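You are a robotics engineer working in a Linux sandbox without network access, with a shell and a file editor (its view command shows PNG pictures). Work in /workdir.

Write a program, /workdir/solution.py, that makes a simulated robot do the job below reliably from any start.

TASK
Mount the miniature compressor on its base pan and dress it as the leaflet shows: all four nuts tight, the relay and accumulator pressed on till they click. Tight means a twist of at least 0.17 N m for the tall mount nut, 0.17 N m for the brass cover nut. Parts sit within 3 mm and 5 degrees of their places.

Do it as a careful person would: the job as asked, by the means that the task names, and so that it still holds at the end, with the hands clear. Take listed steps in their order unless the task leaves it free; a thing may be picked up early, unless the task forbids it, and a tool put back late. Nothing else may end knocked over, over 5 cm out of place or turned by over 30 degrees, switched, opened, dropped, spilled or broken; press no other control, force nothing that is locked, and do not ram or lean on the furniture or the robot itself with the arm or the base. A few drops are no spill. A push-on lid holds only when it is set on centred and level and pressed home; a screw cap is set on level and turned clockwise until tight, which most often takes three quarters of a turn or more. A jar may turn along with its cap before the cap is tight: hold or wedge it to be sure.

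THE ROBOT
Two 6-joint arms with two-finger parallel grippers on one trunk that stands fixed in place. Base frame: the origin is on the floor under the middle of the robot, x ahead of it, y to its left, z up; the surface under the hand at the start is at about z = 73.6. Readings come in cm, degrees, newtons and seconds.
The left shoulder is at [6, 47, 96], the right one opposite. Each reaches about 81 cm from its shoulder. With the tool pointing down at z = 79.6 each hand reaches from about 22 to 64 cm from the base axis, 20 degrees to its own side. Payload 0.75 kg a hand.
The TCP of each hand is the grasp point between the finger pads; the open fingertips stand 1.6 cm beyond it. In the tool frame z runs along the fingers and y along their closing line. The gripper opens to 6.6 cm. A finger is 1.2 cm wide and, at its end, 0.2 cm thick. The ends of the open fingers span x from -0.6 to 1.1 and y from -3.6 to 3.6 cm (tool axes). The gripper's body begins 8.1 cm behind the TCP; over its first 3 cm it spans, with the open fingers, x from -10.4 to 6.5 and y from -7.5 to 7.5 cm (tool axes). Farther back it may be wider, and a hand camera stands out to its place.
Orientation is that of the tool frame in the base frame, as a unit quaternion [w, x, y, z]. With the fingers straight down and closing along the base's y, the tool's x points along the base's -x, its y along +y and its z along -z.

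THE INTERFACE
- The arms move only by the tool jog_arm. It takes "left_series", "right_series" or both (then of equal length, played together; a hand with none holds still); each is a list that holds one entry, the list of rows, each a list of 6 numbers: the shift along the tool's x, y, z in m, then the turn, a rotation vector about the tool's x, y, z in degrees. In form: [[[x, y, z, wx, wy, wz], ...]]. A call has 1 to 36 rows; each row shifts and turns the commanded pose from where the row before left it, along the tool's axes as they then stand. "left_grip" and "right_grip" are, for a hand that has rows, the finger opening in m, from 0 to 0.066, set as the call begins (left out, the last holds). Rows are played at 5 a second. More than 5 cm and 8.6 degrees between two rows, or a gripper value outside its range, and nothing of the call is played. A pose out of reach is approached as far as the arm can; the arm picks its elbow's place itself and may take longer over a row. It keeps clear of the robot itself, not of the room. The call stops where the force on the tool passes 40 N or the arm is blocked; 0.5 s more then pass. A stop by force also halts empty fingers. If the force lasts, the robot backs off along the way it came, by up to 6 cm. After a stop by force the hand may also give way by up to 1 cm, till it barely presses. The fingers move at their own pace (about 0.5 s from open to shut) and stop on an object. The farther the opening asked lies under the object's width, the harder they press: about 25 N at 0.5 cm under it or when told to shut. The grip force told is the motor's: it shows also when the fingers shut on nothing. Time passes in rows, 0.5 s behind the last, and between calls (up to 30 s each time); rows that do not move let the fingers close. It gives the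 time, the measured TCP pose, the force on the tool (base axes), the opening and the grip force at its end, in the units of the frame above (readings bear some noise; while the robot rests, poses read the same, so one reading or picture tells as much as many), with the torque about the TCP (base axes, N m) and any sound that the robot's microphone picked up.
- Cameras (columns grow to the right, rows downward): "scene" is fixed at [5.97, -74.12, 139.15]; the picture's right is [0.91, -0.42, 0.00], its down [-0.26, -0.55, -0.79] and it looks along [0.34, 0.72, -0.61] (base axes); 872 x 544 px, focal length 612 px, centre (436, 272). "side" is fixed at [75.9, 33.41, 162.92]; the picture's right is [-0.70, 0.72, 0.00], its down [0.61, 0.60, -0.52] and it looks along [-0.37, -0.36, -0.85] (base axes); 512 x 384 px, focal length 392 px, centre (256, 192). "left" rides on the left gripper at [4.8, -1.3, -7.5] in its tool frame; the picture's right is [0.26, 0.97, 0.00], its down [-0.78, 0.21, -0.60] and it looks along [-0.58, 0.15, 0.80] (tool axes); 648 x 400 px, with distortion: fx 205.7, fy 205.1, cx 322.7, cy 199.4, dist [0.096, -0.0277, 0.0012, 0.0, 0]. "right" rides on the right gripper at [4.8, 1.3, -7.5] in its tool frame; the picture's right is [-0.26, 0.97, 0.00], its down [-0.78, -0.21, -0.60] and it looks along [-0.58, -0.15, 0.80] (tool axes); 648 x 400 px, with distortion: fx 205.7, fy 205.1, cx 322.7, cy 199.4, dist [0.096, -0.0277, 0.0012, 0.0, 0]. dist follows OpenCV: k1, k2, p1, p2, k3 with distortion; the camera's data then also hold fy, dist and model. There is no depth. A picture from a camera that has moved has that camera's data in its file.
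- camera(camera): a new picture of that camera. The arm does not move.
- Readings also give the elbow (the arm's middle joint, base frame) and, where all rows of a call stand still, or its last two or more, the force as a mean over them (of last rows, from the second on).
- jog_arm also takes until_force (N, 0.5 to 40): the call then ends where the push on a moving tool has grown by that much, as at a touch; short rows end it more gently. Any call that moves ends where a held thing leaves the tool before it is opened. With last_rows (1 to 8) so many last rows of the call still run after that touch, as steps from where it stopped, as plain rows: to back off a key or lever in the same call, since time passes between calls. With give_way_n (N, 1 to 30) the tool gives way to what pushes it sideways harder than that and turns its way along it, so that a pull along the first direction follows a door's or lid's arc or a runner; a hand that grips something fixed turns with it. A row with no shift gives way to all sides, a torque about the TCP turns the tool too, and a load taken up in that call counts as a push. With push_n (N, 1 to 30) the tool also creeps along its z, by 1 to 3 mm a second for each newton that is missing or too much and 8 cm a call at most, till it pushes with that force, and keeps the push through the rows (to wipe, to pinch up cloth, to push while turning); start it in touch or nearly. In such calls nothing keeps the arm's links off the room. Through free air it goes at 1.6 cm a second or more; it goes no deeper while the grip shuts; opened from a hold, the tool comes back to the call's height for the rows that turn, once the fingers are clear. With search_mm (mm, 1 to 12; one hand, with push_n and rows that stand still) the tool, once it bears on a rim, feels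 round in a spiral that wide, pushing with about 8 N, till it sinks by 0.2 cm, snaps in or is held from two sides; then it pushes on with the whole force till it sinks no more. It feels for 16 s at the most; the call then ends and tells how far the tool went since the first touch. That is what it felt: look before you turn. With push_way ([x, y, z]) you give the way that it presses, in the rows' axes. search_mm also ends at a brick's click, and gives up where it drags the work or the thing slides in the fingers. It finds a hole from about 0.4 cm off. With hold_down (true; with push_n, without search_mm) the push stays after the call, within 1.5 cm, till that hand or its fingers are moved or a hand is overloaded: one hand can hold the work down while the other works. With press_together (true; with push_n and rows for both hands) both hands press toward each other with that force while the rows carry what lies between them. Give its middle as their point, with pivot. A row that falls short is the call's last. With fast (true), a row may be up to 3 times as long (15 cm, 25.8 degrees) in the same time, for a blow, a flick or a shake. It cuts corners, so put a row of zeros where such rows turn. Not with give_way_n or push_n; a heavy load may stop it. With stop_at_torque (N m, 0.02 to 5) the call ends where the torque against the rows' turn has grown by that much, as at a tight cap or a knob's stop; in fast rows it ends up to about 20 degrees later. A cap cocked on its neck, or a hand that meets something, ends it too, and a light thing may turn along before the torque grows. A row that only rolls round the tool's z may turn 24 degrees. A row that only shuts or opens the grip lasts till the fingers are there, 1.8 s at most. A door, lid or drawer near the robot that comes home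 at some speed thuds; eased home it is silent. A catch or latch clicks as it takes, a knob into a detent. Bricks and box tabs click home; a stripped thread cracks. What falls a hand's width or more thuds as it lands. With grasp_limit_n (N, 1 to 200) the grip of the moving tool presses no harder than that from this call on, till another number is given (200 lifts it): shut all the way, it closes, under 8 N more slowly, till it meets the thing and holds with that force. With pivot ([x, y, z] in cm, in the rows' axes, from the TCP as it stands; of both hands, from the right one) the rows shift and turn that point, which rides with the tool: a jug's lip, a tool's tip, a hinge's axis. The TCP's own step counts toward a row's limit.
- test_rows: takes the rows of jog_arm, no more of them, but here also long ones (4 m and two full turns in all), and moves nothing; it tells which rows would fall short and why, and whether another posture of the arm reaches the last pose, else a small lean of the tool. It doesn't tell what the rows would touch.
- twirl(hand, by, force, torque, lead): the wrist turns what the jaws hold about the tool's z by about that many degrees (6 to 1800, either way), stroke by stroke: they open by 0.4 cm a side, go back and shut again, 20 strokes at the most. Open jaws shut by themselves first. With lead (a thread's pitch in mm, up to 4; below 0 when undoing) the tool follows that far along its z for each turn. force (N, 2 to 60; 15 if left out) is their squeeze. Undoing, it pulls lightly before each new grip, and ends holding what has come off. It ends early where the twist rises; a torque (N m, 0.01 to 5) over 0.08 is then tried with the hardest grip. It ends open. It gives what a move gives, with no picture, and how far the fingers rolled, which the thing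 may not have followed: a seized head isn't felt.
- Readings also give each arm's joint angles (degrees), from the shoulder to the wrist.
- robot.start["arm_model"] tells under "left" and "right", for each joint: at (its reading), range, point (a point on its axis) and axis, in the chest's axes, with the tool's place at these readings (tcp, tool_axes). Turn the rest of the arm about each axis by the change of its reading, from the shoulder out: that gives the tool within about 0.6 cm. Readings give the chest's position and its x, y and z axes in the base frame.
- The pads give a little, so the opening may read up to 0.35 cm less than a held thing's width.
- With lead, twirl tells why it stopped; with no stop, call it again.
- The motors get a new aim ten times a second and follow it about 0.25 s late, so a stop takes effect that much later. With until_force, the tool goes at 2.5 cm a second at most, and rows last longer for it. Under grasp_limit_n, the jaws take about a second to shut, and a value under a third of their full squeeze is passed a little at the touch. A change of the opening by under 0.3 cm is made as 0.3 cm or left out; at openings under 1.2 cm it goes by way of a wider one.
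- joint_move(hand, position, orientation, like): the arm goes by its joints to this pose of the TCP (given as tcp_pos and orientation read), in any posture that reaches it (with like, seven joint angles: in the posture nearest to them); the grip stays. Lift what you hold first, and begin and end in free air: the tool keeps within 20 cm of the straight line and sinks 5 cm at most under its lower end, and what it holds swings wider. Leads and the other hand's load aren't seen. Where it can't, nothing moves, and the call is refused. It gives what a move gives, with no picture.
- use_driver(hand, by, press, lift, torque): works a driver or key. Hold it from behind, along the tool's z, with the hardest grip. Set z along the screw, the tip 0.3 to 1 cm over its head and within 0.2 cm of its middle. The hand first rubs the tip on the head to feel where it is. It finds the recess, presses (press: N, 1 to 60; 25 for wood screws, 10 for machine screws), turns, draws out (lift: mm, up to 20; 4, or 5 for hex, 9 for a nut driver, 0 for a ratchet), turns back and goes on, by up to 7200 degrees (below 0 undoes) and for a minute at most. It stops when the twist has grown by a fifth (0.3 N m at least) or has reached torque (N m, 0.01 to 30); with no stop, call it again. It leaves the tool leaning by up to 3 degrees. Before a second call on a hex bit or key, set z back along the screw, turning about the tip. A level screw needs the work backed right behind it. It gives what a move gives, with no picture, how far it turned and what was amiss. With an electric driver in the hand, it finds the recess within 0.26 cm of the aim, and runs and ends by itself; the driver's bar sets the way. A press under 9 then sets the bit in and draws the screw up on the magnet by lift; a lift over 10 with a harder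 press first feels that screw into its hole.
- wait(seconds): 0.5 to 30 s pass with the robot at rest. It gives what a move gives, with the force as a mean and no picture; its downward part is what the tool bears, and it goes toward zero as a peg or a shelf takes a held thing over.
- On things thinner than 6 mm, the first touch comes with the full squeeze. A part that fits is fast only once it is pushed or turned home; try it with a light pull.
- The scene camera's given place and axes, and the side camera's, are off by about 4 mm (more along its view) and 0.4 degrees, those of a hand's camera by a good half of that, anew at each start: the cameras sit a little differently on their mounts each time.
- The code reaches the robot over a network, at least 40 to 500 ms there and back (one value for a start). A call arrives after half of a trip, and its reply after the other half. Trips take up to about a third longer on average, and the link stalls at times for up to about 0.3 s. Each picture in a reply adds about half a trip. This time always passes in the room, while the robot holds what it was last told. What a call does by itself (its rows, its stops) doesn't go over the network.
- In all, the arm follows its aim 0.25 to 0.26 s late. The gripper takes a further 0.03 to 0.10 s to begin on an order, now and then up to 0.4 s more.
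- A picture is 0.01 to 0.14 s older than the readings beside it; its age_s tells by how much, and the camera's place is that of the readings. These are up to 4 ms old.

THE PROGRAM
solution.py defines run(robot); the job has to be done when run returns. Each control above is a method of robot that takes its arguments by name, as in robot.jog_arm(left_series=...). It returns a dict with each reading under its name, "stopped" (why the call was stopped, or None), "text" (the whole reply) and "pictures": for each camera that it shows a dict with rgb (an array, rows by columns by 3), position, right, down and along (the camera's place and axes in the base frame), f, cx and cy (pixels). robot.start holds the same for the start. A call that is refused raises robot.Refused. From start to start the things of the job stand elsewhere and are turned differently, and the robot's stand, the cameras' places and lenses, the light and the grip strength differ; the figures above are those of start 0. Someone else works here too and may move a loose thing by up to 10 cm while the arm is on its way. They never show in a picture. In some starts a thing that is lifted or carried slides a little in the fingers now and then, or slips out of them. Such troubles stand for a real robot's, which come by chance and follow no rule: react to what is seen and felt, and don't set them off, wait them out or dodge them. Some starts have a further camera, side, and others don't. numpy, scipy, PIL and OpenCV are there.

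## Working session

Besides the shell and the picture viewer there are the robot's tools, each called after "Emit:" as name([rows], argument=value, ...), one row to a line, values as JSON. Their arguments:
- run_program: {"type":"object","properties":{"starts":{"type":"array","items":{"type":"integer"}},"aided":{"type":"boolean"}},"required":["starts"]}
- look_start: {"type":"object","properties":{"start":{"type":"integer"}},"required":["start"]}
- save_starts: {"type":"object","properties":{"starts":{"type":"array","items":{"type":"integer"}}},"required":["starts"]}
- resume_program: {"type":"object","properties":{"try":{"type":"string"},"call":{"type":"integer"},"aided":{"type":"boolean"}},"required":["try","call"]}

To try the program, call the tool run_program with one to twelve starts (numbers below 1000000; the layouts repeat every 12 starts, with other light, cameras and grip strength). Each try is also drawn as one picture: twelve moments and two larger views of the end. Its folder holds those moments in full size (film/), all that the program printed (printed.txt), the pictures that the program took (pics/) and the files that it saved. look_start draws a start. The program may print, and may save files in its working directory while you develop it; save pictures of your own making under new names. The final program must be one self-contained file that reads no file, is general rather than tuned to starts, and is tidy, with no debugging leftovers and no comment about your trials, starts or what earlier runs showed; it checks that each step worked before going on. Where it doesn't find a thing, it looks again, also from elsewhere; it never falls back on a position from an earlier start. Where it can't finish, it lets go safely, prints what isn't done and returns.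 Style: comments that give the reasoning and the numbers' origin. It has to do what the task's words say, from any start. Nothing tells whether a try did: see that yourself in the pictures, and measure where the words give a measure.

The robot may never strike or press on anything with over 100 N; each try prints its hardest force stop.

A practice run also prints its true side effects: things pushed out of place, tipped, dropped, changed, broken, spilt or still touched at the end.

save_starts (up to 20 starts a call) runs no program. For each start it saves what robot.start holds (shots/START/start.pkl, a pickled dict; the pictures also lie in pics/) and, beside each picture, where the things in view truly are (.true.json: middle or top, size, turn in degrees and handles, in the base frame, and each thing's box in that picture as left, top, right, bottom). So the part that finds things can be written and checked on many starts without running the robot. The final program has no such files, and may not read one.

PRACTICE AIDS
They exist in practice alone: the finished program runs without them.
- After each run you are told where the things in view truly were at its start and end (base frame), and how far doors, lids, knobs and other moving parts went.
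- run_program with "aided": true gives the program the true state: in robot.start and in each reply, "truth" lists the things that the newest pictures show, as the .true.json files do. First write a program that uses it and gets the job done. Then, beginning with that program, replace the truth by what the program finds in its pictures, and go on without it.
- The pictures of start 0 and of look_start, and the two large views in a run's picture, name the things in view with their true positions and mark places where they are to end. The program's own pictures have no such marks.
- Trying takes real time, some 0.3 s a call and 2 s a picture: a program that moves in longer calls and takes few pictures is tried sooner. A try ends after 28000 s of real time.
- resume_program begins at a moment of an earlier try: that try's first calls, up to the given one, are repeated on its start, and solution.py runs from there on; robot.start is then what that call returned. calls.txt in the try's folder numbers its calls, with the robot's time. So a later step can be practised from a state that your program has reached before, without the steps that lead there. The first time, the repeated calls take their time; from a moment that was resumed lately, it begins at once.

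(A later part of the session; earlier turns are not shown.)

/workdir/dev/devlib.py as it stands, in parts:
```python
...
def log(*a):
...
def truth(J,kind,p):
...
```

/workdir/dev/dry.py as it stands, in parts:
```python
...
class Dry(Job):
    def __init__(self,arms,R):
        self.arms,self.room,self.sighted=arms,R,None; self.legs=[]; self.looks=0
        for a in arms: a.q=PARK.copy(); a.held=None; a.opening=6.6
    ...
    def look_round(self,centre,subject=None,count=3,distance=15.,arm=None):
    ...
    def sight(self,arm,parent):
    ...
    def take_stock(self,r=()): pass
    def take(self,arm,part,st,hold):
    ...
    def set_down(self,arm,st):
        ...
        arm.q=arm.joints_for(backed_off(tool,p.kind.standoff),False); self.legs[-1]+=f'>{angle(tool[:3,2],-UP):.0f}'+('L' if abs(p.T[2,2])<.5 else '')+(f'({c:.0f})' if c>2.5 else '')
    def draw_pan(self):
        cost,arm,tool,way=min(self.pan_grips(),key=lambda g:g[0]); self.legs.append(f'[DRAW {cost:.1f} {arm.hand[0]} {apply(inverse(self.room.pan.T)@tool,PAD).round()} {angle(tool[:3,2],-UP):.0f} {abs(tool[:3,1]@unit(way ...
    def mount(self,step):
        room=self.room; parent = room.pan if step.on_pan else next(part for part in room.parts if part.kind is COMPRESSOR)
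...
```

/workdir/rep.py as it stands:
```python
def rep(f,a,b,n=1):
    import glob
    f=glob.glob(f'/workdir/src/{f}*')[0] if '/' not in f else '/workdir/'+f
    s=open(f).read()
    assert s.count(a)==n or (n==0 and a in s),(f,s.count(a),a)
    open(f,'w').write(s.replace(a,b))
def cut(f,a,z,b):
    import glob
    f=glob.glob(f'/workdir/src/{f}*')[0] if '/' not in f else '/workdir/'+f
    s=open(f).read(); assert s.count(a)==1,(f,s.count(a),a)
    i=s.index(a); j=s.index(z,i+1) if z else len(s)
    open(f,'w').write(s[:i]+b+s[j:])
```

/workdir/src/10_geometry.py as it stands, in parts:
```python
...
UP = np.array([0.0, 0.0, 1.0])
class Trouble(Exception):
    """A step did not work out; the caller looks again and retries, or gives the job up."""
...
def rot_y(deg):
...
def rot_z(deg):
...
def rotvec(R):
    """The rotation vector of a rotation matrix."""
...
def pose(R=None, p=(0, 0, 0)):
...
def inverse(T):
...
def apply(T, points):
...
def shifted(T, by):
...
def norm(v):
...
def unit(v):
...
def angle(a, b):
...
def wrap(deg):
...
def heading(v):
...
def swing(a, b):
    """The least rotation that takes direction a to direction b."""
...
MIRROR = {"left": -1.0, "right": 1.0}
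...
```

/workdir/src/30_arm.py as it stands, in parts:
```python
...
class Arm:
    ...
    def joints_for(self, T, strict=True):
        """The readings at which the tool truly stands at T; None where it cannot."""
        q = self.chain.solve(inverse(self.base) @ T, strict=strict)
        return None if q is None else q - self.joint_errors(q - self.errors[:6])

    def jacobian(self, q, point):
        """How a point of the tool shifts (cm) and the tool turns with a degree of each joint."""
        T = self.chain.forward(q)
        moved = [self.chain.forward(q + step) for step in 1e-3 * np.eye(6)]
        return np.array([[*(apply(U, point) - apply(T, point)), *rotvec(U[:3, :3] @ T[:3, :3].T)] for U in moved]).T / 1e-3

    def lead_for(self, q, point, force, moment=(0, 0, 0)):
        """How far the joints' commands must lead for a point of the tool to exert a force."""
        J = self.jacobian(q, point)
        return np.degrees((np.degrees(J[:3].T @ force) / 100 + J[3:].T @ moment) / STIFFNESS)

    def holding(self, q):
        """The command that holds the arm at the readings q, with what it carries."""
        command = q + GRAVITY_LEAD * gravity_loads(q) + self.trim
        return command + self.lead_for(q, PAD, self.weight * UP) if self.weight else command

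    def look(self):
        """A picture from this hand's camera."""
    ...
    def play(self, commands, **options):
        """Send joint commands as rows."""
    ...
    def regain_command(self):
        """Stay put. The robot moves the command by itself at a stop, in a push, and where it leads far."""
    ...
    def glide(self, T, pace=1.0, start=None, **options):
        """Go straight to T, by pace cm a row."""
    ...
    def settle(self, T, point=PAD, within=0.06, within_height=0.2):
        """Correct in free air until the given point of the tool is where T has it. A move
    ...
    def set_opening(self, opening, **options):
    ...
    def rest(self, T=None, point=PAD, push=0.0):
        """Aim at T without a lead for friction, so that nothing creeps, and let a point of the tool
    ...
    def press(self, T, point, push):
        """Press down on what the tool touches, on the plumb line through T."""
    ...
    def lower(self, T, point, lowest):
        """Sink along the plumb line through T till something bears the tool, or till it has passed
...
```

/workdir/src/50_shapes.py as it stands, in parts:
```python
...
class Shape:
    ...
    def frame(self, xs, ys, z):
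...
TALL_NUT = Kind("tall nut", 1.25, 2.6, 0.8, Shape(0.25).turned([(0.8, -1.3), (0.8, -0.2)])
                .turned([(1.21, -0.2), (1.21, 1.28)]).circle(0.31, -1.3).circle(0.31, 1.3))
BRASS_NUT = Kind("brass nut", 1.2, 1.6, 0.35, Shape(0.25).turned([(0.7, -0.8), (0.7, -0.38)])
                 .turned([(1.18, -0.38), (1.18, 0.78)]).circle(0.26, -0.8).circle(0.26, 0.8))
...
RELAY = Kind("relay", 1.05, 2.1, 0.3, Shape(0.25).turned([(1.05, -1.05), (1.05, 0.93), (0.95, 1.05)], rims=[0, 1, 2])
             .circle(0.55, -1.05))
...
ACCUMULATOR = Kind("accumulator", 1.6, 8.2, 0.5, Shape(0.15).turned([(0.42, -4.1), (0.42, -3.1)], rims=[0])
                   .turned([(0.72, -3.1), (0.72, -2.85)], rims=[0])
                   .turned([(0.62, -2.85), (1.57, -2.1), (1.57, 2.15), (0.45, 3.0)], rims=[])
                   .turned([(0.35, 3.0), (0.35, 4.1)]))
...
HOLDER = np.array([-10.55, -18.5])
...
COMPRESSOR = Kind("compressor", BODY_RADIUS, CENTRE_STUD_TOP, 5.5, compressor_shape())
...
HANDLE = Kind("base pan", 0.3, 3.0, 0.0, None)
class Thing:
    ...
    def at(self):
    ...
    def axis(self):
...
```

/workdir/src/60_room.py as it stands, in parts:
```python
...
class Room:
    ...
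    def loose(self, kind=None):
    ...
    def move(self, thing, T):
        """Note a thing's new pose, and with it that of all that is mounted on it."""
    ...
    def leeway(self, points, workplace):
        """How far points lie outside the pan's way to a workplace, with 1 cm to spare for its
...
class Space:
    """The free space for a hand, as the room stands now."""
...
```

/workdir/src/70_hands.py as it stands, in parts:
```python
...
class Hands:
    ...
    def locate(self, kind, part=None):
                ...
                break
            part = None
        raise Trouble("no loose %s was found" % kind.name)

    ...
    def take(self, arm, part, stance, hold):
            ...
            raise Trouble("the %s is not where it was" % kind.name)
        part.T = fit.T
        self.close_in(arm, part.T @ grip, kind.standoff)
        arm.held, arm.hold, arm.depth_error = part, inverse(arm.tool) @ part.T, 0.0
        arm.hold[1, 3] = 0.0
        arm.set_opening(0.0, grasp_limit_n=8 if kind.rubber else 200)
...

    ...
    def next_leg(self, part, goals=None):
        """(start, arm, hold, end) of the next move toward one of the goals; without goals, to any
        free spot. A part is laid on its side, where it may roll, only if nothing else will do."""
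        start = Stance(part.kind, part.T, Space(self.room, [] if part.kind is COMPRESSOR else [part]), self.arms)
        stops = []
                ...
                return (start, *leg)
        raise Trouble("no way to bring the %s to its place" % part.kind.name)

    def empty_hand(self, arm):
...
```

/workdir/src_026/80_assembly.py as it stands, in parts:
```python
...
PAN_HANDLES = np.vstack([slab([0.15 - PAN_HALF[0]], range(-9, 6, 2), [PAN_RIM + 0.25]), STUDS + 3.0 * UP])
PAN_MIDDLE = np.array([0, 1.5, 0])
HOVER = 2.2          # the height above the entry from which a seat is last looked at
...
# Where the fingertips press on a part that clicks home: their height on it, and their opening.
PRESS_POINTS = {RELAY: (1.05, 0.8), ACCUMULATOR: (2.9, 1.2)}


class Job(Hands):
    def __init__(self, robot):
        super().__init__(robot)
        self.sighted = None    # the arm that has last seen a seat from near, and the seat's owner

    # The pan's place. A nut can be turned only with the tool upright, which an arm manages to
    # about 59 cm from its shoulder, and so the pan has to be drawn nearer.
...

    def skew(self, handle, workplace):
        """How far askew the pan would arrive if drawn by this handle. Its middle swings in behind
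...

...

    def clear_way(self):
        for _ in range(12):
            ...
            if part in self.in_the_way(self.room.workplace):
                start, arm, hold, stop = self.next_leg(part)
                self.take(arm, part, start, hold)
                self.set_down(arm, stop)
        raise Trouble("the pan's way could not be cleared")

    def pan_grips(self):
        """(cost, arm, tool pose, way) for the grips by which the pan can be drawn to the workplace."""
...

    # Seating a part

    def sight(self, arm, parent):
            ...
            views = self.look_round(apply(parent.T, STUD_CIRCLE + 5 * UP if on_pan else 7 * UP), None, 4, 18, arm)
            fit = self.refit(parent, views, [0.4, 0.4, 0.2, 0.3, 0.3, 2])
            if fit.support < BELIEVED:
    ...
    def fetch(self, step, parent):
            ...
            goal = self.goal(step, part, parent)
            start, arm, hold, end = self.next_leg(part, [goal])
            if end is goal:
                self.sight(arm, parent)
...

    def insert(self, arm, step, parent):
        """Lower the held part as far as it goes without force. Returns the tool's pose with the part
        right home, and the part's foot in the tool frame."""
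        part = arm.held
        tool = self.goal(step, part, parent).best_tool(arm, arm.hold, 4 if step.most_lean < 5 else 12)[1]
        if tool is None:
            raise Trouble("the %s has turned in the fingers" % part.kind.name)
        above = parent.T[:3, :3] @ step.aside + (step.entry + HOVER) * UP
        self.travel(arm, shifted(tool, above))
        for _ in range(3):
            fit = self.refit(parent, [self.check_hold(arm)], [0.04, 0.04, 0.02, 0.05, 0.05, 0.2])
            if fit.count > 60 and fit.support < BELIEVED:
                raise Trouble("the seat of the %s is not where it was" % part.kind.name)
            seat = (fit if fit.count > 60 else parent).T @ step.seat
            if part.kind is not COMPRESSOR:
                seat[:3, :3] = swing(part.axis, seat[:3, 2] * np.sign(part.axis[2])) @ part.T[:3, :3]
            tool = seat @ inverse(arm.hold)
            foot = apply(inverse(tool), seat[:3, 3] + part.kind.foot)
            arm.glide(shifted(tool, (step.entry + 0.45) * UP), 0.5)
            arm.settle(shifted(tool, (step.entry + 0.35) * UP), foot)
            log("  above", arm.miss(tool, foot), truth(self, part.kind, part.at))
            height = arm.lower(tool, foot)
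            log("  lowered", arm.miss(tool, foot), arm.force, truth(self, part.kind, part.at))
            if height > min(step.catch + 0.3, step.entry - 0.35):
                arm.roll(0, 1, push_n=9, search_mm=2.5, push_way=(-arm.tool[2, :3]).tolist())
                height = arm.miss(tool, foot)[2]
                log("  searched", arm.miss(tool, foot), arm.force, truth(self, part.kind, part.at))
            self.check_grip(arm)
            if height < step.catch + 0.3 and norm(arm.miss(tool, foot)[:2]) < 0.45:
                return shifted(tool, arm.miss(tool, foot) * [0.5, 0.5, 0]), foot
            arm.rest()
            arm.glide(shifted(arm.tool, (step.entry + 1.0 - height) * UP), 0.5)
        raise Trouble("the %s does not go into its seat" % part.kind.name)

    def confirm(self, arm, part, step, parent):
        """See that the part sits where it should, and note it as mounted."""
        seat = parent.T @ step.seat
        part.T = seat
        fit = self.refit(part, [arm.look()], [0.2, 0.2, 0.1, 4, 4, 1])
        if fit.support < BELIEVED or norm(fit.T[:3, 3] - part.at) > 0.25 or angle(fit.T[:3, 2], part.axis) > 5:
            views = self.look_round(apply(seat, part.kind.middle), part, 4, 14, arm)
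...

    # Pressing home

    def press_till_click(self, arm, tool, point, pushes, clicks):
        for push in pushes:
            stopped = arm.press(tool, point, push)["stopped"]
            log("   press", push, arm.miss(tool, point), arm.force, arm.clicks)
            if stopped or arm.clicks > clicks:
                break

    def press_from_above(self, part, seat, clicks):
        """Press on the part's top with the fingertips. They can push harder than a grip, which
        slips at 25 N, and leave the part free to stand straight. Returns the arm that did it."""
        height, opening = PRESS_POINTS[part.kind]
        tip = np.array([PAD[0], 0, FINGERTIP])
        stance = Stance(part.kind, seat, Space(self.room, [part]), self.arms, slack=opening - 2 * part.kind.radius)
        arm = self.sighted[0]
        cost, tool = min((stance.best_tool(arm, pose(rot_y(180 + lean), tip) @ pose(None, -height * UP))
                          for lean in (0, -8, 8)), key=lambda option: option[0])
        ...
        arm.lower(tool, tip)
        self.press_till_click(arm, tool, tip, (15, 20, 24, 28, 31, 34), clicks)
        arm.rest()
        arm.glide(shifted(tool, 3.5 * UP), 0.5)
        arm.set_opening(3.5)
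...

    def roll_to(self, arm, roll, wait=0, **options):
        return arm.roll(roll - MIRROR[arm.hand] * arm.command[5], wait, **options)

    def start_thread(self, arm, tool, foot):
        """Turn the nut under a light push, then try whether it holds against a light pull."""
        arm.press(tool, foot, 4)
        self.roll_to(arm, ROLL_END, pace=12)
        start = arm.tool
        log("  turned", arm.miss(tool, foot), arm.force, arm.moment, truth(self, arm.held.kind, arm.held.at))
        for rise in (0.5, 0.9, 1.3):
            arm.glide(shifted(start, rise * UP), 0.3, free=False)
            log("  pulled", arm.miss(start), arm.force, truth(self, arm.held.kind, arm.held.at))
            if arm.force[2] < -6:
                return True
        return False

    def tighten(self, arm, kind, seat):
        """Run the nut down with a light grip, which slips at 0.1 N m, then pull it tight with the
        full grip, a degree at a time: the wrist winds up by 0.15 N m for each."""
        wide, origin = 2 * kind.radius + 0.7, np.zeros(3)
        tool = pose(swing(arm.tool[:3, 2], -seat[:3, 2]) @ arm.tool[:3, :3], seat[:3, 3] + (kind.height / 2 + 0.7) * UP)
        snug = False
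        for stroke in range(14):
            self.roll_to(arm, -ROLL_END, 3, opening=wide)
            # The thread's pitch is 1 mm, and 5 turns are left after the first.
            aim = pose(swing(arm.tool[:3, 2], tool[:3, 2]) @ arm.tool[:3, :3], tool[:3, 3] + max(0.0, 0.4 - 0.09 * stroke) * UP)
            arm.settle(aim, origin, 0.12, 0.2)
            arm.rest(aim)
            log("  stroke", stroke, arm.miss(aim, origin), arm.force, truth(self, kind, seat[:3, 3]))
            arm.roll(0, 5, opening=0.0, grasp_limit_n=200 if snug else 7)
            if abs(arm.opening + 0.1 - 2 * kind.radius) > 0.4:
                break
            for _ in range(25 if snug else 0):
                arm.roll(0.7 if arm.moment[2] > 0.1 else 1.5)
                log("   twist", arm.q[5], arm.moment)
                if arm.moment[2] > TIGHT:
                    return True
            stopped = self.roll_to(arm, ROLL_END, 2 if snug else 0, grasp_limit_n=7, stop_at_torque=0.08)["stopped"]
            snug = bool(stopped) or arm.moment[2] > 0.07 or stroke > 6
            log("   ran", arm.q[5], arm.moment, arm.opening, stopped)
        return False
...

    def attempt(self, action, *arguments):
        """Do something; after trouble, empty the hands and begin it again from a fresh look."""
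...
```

```bash
cd /workdir && python3 - <<'E'
from rep import *
rep('80','PAN_MIDDLE = np.array([0, 1.5, 0])','PAN_MIDDLE = np.array([0, 2.2, 0])')
rep('80','''        self.sighted = None    # the arm that has last seen a seat from near, and the seat's owner
''','''        self.sighted = None    # the arm that has last seen a seat from near, and the seat's owner
        self.placed = {}       # for each step, the part that is in its seat
''')
cut('80','    def skew(','    def clear_way(','''    def drawn(self, handle, way):
        """The pan's pose once a handle is drawn along a way. Its middle swings in behind the handle
        like a trailer; 8 cm is the radius at which a plate of its size rubs."""
        T = self.room.pan.T
        lever = T[:3, :3] @ ((handle - PAN_MIDDLE) * [1, 1, 0])
        before = math.radians(wrap(heading(way) - heading(lever)))
        after = 2 * math.atan(math.tan(before / 2) * math.exp(-norm(way) * norm(lever) / (8 ** 2 + norm(lever) ** 2)))
        return shifted(T, way) @ pose(rot_z(math.degrees(before - after)), handle) @ pose(None, -handle)

    def pan_grip(self, arm, handle, way):
        """(cost, tool pose) of the best grip by which to draw a handle along a way."""
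        pan = self.room.pan

        def extra_cost(arm, tool):
            if handle[2] < 3.0 and abs(tool[:3, 1] @ pan.T[:3, 0]) < 0.99:
                return math.inf
            # Across the fingers' closing line only friction holds.
            return 3 * (1 - (tool[:3, 1] @ unit(way)) ** 2) + strain(arm, shifted(tool, way))

        stance = Stance(HANDLE, pan.T @ pose(None, handle), Space(self.room), [arm], slack=1.8, extra_cost=extra_cost)
        return stance.best_tool(arm, HANDLE.holds[stance.costs.argmin()])

    def plan_draw(self):
        """(arm, handle, way) of the draw into reach that takes the least drawing, turning and clearing."""
        room, plans = self.room, []
        holder = apply(room.board.T, ring(1.3, 0, 8, HOLDER))
        for place in apply(room.board.T, slab(np.arange(-8, 4.1), np.arange(-6, 24.1), [0])):
            way = place - room.pan.at
            if self.reach_to_spare(shifted(room.pan.T, way)) < -1:
                continue
            for handle, arm in itertools.product(PAN_HANDLES, self.arms):
                # The waist is too soft to shove the pan sideways, so an arm draws toward its shoulder.
                aslant = angle(way[:2], (arm.chain.shoulder - apply(room.pan.T, handle) - way / 2)[:2])
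                T = self.drawn(handle, way)
                # The pan's skids may overhang the board's front edge by a few cm.
                if aslant < 35 and self.reach_to_spare(T) > 1 and apply(inverse(room.board.T), T[:3, 3])[0] > -9:
                    plans.append((0.6 * norm(way) + 0.3 * abs(rotvec(inverse(room.pan.T) @ T)[2]) + (aslant / 15) ** 2,
                                  T, arm, handle, way))
        best = math.inf, None
        for cost, T, *draw in sorted(plans, key=lambda plan: plan[0]):
            if cost < best[0] and room.leeway(holder, T).min() > -2.2:
                cost += 2 * sum(part.kind.span for part in self.in_the_way(T))
                if cost < best[0] - 1:
                    best = min(best, (cost + self.pan_grip(*draw, room.loose())[0], draw), key=lambda plan: plan[0])
        if best[0] == math.inf:
            raise Trouble("the pan cannot be drawn into reach")
        return best[1]

''')
rep('80','def pan_grip(self, arm, handle, way):','def pan_grip(self, arm, handle, way, cleared=()):')
rep('80','pose(None, handle), Space(self.room), [arm]','pose(None, handle), Space(self.room, cleared), [arm]')
rep('80','''                cost += 2 * sum(part.kind.span for part in self.in_the_way(T))
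''','''                cleared = self.in_the_way(T)
                cost += 2 * sum(part.kind.span for part in cleared)
''')
rep('80','self.pan_grip(*draw, room.loose())','self.pan_grip(*draw, cleared)')
rep('80','''                start, arm, hold, stop = self.next_leg(part)
                self.take(arm, part, start, hold)
                self.set_down(arm, stop)
''','''                self.put_aside(part)
''')
cut('80','    def pan_grips(','    # Seating a part','''    def draw_pan(self, arm, handle, way):
        pan = self.room.pan
        self.sight(arm, pan)
        tool = self.pan_grip(arm, handle, way)[1]
        if tool is None:
            raise Trouble("there is no room to grip the pan")
        tool = shifted(tool, -0.25 * UP)
        arm.set_opening(2.4)
        self.travel(arm, backed_off(tool, 5))
        self.close_in(arm, tool, 5)
        arm.set_opening(0.0, grasp_limit_n=200)
        # It slides at about 17 N, for which the soft joints need some 4 cm of lead. The lead is
        # kept in the joints' own terms, from how far they still trail. The aim's height gives way
        # to the vertical force, so that the pan is neither lifted nor pressed down.
        lead, rise, count = np.zeros(6), 0.0, math.ceil(norm(way) / 1.5)
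        for number in range(1, count + 5):
            goal = arm.joints_for(shifted(tool, min(1, number / count) * way + rise * UP), strict=False)
            start, end = arm.command, arm.holding(goal) + lead
            arm.play([start + share * (end - start) for share in np.linspace(0.2, 1, 5)])
            log("   drawn", arm.miss(tool), arm.force, arm.opening)
            if arm.stopped or arm.opening < 0.1 or arm.miss(tool) @ unit(way) > norm(way) - 0.3:
                break
            lead += 0.6 * (goal - arm.q)
            rise += 0.04 * (arm.force[2] + 2)
        self.room.move(pan, self.drawn(handle, arm.miss(tool) * [1, 1, 0]))
        arm.rest()
        arm.regain_command()
        arm.set_opening(2.4)
        arm.glide(backed_off(arm.tool, 6), 0.6)
        self.sighted = None

    def bring_pan_near(self):
        for _ in range(4):
            self.room.workplace = self.room.pan.T
            # Once work has begun, the reserve in the reach takes up the pan's small shifts.
            if self.reach_to_spare(self.room.pan.T) > (-1 if self.placed else 0):
                return
            arm, handle, way = self.plan_draw()
            self.room.workplace = self.drawn(handle, way)
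            log("DRAW", arm.hand, handle, way, apply(inverse(self.room.board.T), self.room.workplace[:3, 3]), rotvec(inverse(self.room.board.T) @ self.room.workplace)[2], [part.kind.name for part in self.in_the_way(self.room.workplace)])
            self.clear_way()
            self.draw_pan(arm, handle, way)
            self.take_stock()
            log("PAN", apply(inverse(self.room.board.T), self.room.pan.at), rotvec(inverse(self.room.board.T) @ self.room.pan.T), self.reach_to_spare(self.room.pan.T))
        raise Trouble("the pan could not be drawn into reach")

''')
rep('80','self.refit(parent, views, [0.4, 0.4, 0.2, 0.3, 0.3, 2])','self.refit(parent, views, [0.5, 0.5, 0.2, 0.3, 0.3, 3], 1.0)')
rep('80','''            start, arm, hold, end = self.next_leg(part, [goal])
''','''            leg = self.next_leg(part, [goal])
            if not leg:
                self.make_room(part)
                continue
            start, arm, hold, end = leg
''')
rep('80','''        part = None
        for _ in range(6):''','''        part = None
        for _ in range(8):''')
rep('70','''        raise Trouble("no way to bring the %s to its place" % part.kind.name)
''','''        return None

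    def put_aside(self, part):
        leg = self.next_leg(part)
        if not leg:
            return self.make_room(part)
        start, arm, hold, stop = leg
        self.take(arm, part, start, hold)
        self.set_down(arm, stop)

    def make_room(self, part):
        """Move away the nearest neighbour of a part that the fingers cannot get at."""
        for other in sorted(self.room.loose(), key=lambda other: norm(other.at - part.at) - other.kind.span):
            if other is not part and norm(other.at - part.at) < other.kind.span + part.kind.span + 5 and self.next_leg(other):
                return self.put_aside(self.locate(other.kind, other))
        raise Trouble("the fingers cannot get at the %s" % part.kind.name)
''')
rep('70','''        free spot. A part is laid on its side''','''        free spot. None if there is none. A part is laid on its side''')

cut('80','    def insert(','    def confirm(','''    def insert(self, arm, step, parent):
        """Lower the held part as far as it goes without force. Returns the tool's pose with the part
        right home, and the part's foot in the tool frame."""
        part, kind = arm.held, step.kind
        tool = self.goal(step, part, parent).best_tool(arm, arm.hold, 4 if kind in NUTS else 12)[1]
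        if tool is None:
            raise Trouble("the %s has turned in the fingers" % kind.name)
        self.travel(arm, shifted(tool, parent.T[:3, :3] @ step.aside + (step.entry + HOVER) * UP))
        for _ in range(3):
            fit = self.refit(parent, [self.check_hold(arm)], [0.06, 0.06, 0.02, 0.05, 0.05, 0.3])
            if fit.count > 45 and fit.support < BELIEVED:
                raise Trouble("the seat of the %s is not where it was" % kind.name)
            seat = (fit if fit.count > 45 else parent).T @ step.seat
            if kind is not COMPRESSOR:
                seat[:3, :3] = swing(part.axis, seat[:3, 2] * np.sign(part.axis[2])) @ part.T[:3, :3]
            tool = seat @ inverse(arm.hold)
            foot = apply(inverse(tool), seat[:3, 3] + kind.foot)
            arm.glide(shifted(tool, (step.entry + 0.55) * UP), 0.5)
            if not arm.settle(shifted(tool, (step.entry + 0.45) * UP), foot, 0.09 if kind.rubber else 0.06, 0.25):
                break
            log("  above", arm.miss(tool, foot), truth(self, part.kind, part.at))
            if kind.rubber:
                # Rubber is held so lightly that it would slide in the fingers unfelt, so this is looked for.
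                hold = arm.hold
                arm.lower(tool, foot, step.entry - 0.5)
                self.check_hold(arm)
                if norm(arm.hold[:3, 3] - hold[:3, 3]) < 0.3 and angle(arm.hold[:3, 2], hold[:3, 2]) < 10:
                    arm.lower(tool, foot, 0.3)
            elif arm.lower(tool, foot, step.catch - 0.3) > step.catch + 0.2 and kind not in NUTS:
                log("  stuck", arm.miss(tool, foot), arm.force, truth(self, part.kind, part.at))
                arm.roll(0, 1, push_n=9, search_mm=2.5, push_way=(-arm.tool[2, :3]).tolist())
            miss = arm.miss(tool, foot)
            log("  lowered", miss, arm.force, truth(self, part.kind, part.at))
            self.check_grip(arm)
            if miss[2] < step.catch + 0.35 and norm(miss[:2]) < 0.45:
                return shifted(tool, miss * [0.5, 0.5, 0]), foot
            arm.rest()
            arm.glide(shifted(arm.tool, (step.entry + 1.0 - miss[2]) * UP), 0.5)
        raise Trouble("the %s does not go into its seat" % kind.name)

''')
rep('80','''                part.T = fit.T
                raise Trouble("the %s does not sit in its place" % part.kind.name)
        part.parent = parent
''','''                part.T, part.parent = fit.T, None
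                del self.placed[step]
                raise Trouble("the %s does not sit in its place" % part.kind.name)
''')
rep('80','"""See that the part sits where it should, and note it as mounted."""','"""See that the part sits where it should."""')
rep('80','''            stopped = arm.press(tool, point, push)["stopped"]
''','''            arm.press(tool, point, push)
''')
rep('80','''            if stopped or arm.clicks > clicks:
                break
''','''            if arm.stopped or arm.clicks > clicks:
                break
        arm.rest()
        arm.regain_command()
''')
rep('80','''(15, 20, 24, 28, 31, 34), clicks)
        arm.rest()
''','''(15, 20, 24, 28, 31, 34), clicks)
''')
rep('80','def press_from_above(self, part, seat, clicks):','def press_from_above(self, arm, part, clicks):')
rep('80',''' and leave the part free to stand straight. Returns the arm that did it."""''',''' and leave the part free to stand straight."""''')
rep('80','Stance(part.kind, seat, Space','Stance(part.kind, part.T, Space')
rep('80','        arm = self.sighted[0]\n','')
rep('80','''PRESS_POINTS = {RELAY: (1.05, 0.8), ACCUMULATOR: (2.9, 1.2)}
''','''PRESS_POINTS = {RELAY: (1.05, 0.8), ACCUMULATOR: (2.9, 1.2)}
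NUTS = (TALL_NUT, BRASS_NUT)
''')
cut('80','    def roll_to(','    def attempt(','''    def roll_to(self, arm, roll, wait=0, **options):
        arm.roll(roll - MIRROR[arm.hand] * arm.command[5], wait, **options)

    def start_thread(self, arm, step, parent):
        """Turn the nut under a light push, then draw the barely closed fingers off it. A nut that
        has taken the thread stays behind; a firm pull would shift the pan."""
        nut = arm.held
        for _ in range(3):
            tool, foot = self.insert(arm, step, parent)
            arm.press(tool, foot, 4)
            self.roll_to(arm, ROLL_END, pace=12, grasp_limit_n=15)
            arm.rest()
            log("  turned", arm.miss(tool, foot), arm.force, arm.moment, truth(self, nut.kind, nut.at))
            start = arm.tool
            arm.roll(0, 2, grasp_limit_n=3)
            arm.glide(shifted(start, 1.6 * UP), 0.3, free=False)
            log("  pulled", arm.miss(start), arm.force, arm.opening, truth(self, nut.kind, nut.at))
            if arm.stopped or arm.opening < 2 * nut.kind.radius - 0.4:
                arm.held = None
                return
            arm.roll(0, 2, grasp_limit_n=200)
        raise Trouble("the %s does not take the thread" % nut.kind.name)

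    def centre_on(self, arm, nut, step):
        """Find the nut between the open fingers. The two pictures are half a turn of the wrist apart,
        which cancels the errors in the camera's place."""
        views = []
        for roll in (ROLL_END - 70, -90):
            self.roll_to(arm, roll)
            views.append(arm.look())
        seat = nut.T = nut.parent.T @ step.seat
        nut.T = shifted(seat, step.catch / 2 * UP)
        fit = self.refit(nut, views, [0.3, 0.3, 0.3, 0.5, 0.5, 1], 0.6)
        shift = (fit.T[:3, 3] - seat[:3, 3]) if fit.support > BELIEVED else None
        nut.T = seat
        log("  centre", shift, truth(self, nut.kind, nut.at))
        if shift is not None:
            self.room.move(self.room.pan, shifted(self.room.pan.T, shift * [1, 1, 0]))
        return shift is not None

    def pull_tight(self, arm):
        """Turn with the full grip, a degree at a time: the wrist winds up by 0.15 N m for each.
        Returns whether the nut is tight."""
        twists = []
        while MIRROR[arm.hand] * arm.command[5] < 0 and len(twists) < (24 if max(twists, default=0) > 0.1 else 6):
            arm.roll(0.7 if arm.moment[2] > 0.1 else 1.5)
            twists.append(arm.moment[2])
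            log("   twist", arm.q[5], arm.moment)
            if twists[-1] > TIGHT:
                return True
        # A weak grip slips before that; many readings need less of a margin than one.
        return np.median(twists[-8:]) > TIGHT - 0.06

    def tighten(self, arm, nut, step):
        """Run the nut down with a light grip, which slips at about 0.1 N m, and pull it tight. That
        takes six turns of 1 mm. Returns whether it is tight."""
        wide, origin = 2 * nut.kind.radius + 0.8, np.zeros(3)

        def aim(rise=0.0):
            R = arm.tool[:3, :3]
            return pose(swing(R[:, 2], -nut.axis) @ R, nut.at + (nut.kind.height / 2 + 0.6 + rise) * UP)

        if norm(arm.miss(aim(), origin)) > 3:
            self.travel(arm, pose(rot_z(heading(nut.at - arm.chain.shoulder)) @ rot_y(180), aim(2.5)[:3, 3]))
        snug = False
        for stroke in range(14):
            arm.set_opening(wide)
            if stroke == 0 or snug:
                arm.settle(aim(0.6), origin, 0.2, 0.5)
                if not self.centre_on(arm, nut, step):
                    return False
            self.roll_to(arm, -ROLL_END)
            if not arm.settle(aim(), origin, 0.12, 0.25):
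                return False
            arm.rest(aim())
            log("  stroke", stroke, arm.miss(aim(), origin), arm.force, truth(self, nut.kind, nut.at))
            arm.roll(0, 5, opening=0.0, grasp_limit_n=200 if snug else 9)
            if abs(arm.opening + 0.1 - 2 * nut.kind.radius) > 0.3:
                snug = True
                continue
            if snug and self.pull_tight(arm):
                return True
            self.roll_to(arm, ROLL_END, 2 if snug else 0, grasp_limit_n=9, stop_at_torque=0.08)
            snug = arm.stopped or stroke > 5
            log("   ran", arm.q[5], arm.moment, arm.opening, arm.stopped, arm.miss(aim(), origin))
        return False

    # The steps

    def place(self, step, parent):
        """Bring the step's part into its seat and leave it there. Returns the arm that did it."""
        self.bring_pan_near()
        arm = self.fetch(step, parent)
        part = arm.held
        self.clicks = arm.clicks
        if part.kind in NUTS:
            self.start_thread(arm, step, parent)
        else:
            tool, foot = self.insert(arm, step, parent)
            if part.kind in PRESS_POINTS:
                self.press_till_click(arm, tool, foot, (10, 14, 18), self.clicks)
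            self.let_go(arm, 0.9)
        part.T, part.parent = parent.T @ step.seat, parent
        self.placed[step] = arm, part

    def mount(self, step):
        parent = self.room.pan if step.on_pan else next(part for part in self.room.parts if part.kind is COMPRESSOR)
        if step in self.placed:
            self.sight(self.placed[step][0], parent)
        else:
            self.place(step, parent)
        (arm, part), fast = self.placed[step], True
        if part.kind in NUTS:
            fast = self.tighten(arm, part, step)
            arm.rest()
            arm.set_opening(2 * part.kind.radius + 0.8)
            arm.glide(backed_off(arm.tool, 3.5), 0.6)
        elif part.kind in PRESS_POINTS:
            self.press_from_above(arm, part, self.clicks)
            fast = arm.clicks > self.clicks
        self.confirm(arm, part, step, parent, 0.0 if fast else step.catch)
        if not fast:
            raise Trouble("the %s does not get %s" % (part.kind.name, "tight" if part.kind in NUTS else "to click"))
        if step.catch or part.kind is COMPRESSOR:
            self.sighted = None    # these may have shifted the pan
        log("MOUNTED", part.kind.name, part.at, truth(self, part.kind, part.at))

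''')
cut('80','    def confirm(','    # Pressing home','''    def confirm(self, arm, part, step, parent, proud):
        """See that the part sits where it should, or up to proud cm higher."""
        def sits(fit, within):
            miss = fit.T[:3, 3] - part.at
            miss[2] -= np.clip(miss[2], 0, proud)
            return fit.support > BELIEVED and norm(miss) < within and angle(fit.T[:3, 2], part.axis) < 25 * within

        if not sits(self.refit(part, [arm.look()], [0.2, 0.2, 0.1, 4, 4, 1]), 0.22):
            views = self.look_round(apply(part.T, part.kind.middle), part, 4, 14, arm)
            self.room.move(parent, self.refit(parent, views, [0.3, 0.3, 0.1, 0.2, 0.2, 2], 0.6).T)
            fit = self.refit(part, views, LOOSE)
            if not sits(fit, 0.32):
                part.T, part.parent = fit.T, None
                del self.placed[step]
                raise Trouble("the %s does not sit in its place" % part.kind.name)

''')
rep('80','''    def place(self, step, parent):
        """Bring the step's part into its seat and leave it there. Returns the arm that did it."""''','''    def place(self, step, parent):
        """Bring the step's part into its seat and leave it there."""''')
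rep('80','''for each step, the part that is in its seat
''','''for each step, the part that is in its seat and the arm that put it there
        self.clicks = 0        # the clicks heard before the present part
''')
s=open('dev/dry.py').read()
i=s.index('    def draw_pan'); j=s.index('    def mount')
s=s[:i]+'''    def draw_pan(self,arm,handle,way):
        c,tool=self.pan_grip(arm,handle,way); B=inverse(self.room.board.T)@self.room.workplace
        self.legs.append(f'[DRAW {c:.1f} {arm.hand[0]} {handle.round()} lean{angle(tool[:3,2],-UP):.0f} {abs(tool[:3,1]@unit(way)):.1f} asl{angle(way[:2],(arm.chain.shoulder-tool[:3,3])[:2]):.0f}-> {B[:2,3].round(1)} {rotvec(B)[2]:.0f}]'); self.room.pan.T=self.room.workplace
'''+s[j:]
s=s.replace("self.legs=[]; self.looks=0","self.legs=[]; self.looks=0; self.placed={}")
open('dev/dry.py','w').write(s)
E
cd dev; (python3 dry.py 0 1 2 3 4 5 > /tmp/d1.txt 2>&1 &  python3 dry.py 6 7 8 9 10 11 > /tmp/d2.txt 2>&1; wait); cat /tmp/d1.txt /tmp/d2.txt | sed 's/ [a-z]*:[lr][0-9]*>[0-9]*!//g'
```

```text
L0 cpu 32 legs 29 looks 148 bus:l0>0 cov:r0>0 [DRAW 0.7 r [-9. -3.  2.] lean0 0.9 asl22-> [-3.  -2.1] -1] bus:l0>0 bus:l0>0 nut:l0>0 nut:r20>20 nut:l12>10L nut:l50>40 nut:l0>0 nut:r20>20 pro:r0>0L pro:r40(3)>50 bra:r40>50
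L1 cpu 18 legs 29 looks 132 mou:l9>9 bus:l1>1 mou:l9>9 mou:l19>19 nut:l1>1 acc:r9>10L rel:l2>1L [DRAW 2.8 l [-5.  5.  3.] lean30 0.8 asl4-> [-8.7 16.8] -19] nut:l9>9 acc:r42(3)>50! pro:r9>10 rel:l49(4)>40 cov:r9>10 bra:r10>10 bra:l30>30
L2 cpu 24 legs 31 looks 140 bra:r0>0 [DRAW 1.2 r [-9. -3.  2.] lean0 0.9 asl9-> [-7.9 -4.3] -2] mou:l10>10 mou:l10>10 bus:r30>30 bus:l0>0 nut:l10>10 nut:r20>20 nut:l20>20 nut:r20>20 nut:l20>20 nut:r20>20 cov:r0>0 acc:r15>3L rel:l35(3)>50L rel:l40>50
L3 cpu 25 legs 28 looks 132 cov:r6>10 [DRAW 0.6 r [-9. -1.  2.] lean1 0.9 asl18-> [-7. -2.] -0] mou:l17>40 bus:l9>9 bus:r20>19 bus:l18>50 bus:l50>40 nut:r30>29 nut:l1>1 nut:r20>19 nut:l1>1 nut:r20>19 rel:l1>1
L4 cpu 21 legs 24 looks 100 nut:r0>0 [DRAW 0.1 r [-5. -8.  3.] lean0 1.0 asl14-> [ 3.1 -0. ] -1] mou:l30>30 mou:l10>10 bus:l30>30 bus:l10>10 nut:l10>10 nut:l30>30 rel:l10>10
L5 cpu 18 legs 25 looks 124 mou:l10>11 bus:l1>1 cov:r1>1 nut:l1>1 nut:l1>1 rel:l1>1 bra:l15>1L [DRAW 2.2 l [-5.  5.  3.] lean30 0.8 asl0-> [-8.4 14.9] -16] pro:r10>10 bra:l40>50
L6 cpu 31 legs 26 looks 128 pro:r0>0 rel:r0>0 [DRAW 1.2 r [ 6. -2.  3.] lean20 1.0 asl11-> [1.4 1.1] -11] mou:l20>20 mou:l2>20 bus:l10>10 bus:l49>40 nut:l0>0 nut:l20>20 nut:l32>30L nut:r40>50 acc:r51(3)>40!
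L7 cpu 25 legs 23 looks 100 mou:l3>20 bus:l30>30 bus:l10>10 bus:l10>10 nut:l10>10 nut:l20>20 nut:l40>40 acc:r42(3)>50! rel:l10>10
L8 cpu 26 legs 31 looks 164 bus:l0>0 acc:l10>10L bra:r0>0L [DRAW 0.7 r [-9. -3.  2.] lean0 0.9 asl31-> [-3.  -2.1] -1] mou:l0>0 mou:r40>40 mou:l16>40 bus:l10>10 bus:l0>0 nut:l0>0 nut:r30>30 nut:l20>20 nut:l0>0 nut:r30>30 acc:l42(4)>50! rel:l51(3)>40 bra:r50>40
L9 cpu 23 legs 22 looks 120 pro:r0>0 bra:r0>0 [DRAW 0.8 r [-9. -5.  2.] lean0 0.9 asl18-> [-5.7 -4.7] -4] nut:l0>0 nut:r20>20 nut:l0>0 nut:r20>20
L10 cpu 34 legs 29 looks 136 com:r0>0 pro:r0>0 acc:r1>1L [DRAW 0.2 r [-5. -8.  3.] lean0 1.0 asl3-> [ 1.3 -3.2] -2] mou:l14>10 bus:l10>10 bus:l0>0 nut:l0>0 nut:r10>10 nut:l20>20 nut:r10>10 nut:l10>10 nut:r10>10 acc:r42(3)>50! rel:l0>0
L11 cpu 17 legs 27 looks 116 mou:l0>0 bus:l0>0 nut:l48>40 nut:l20>20 rel:l0>0 [DRAW 2.8 l [-5.  5.  3.] lean40 0.9 asl9-> [-8.2 18.6] -23] com:r30>30 nut:l40>50 pro:l30>30 cov:r8>20 bra:r20>20 bra:l20>20
```

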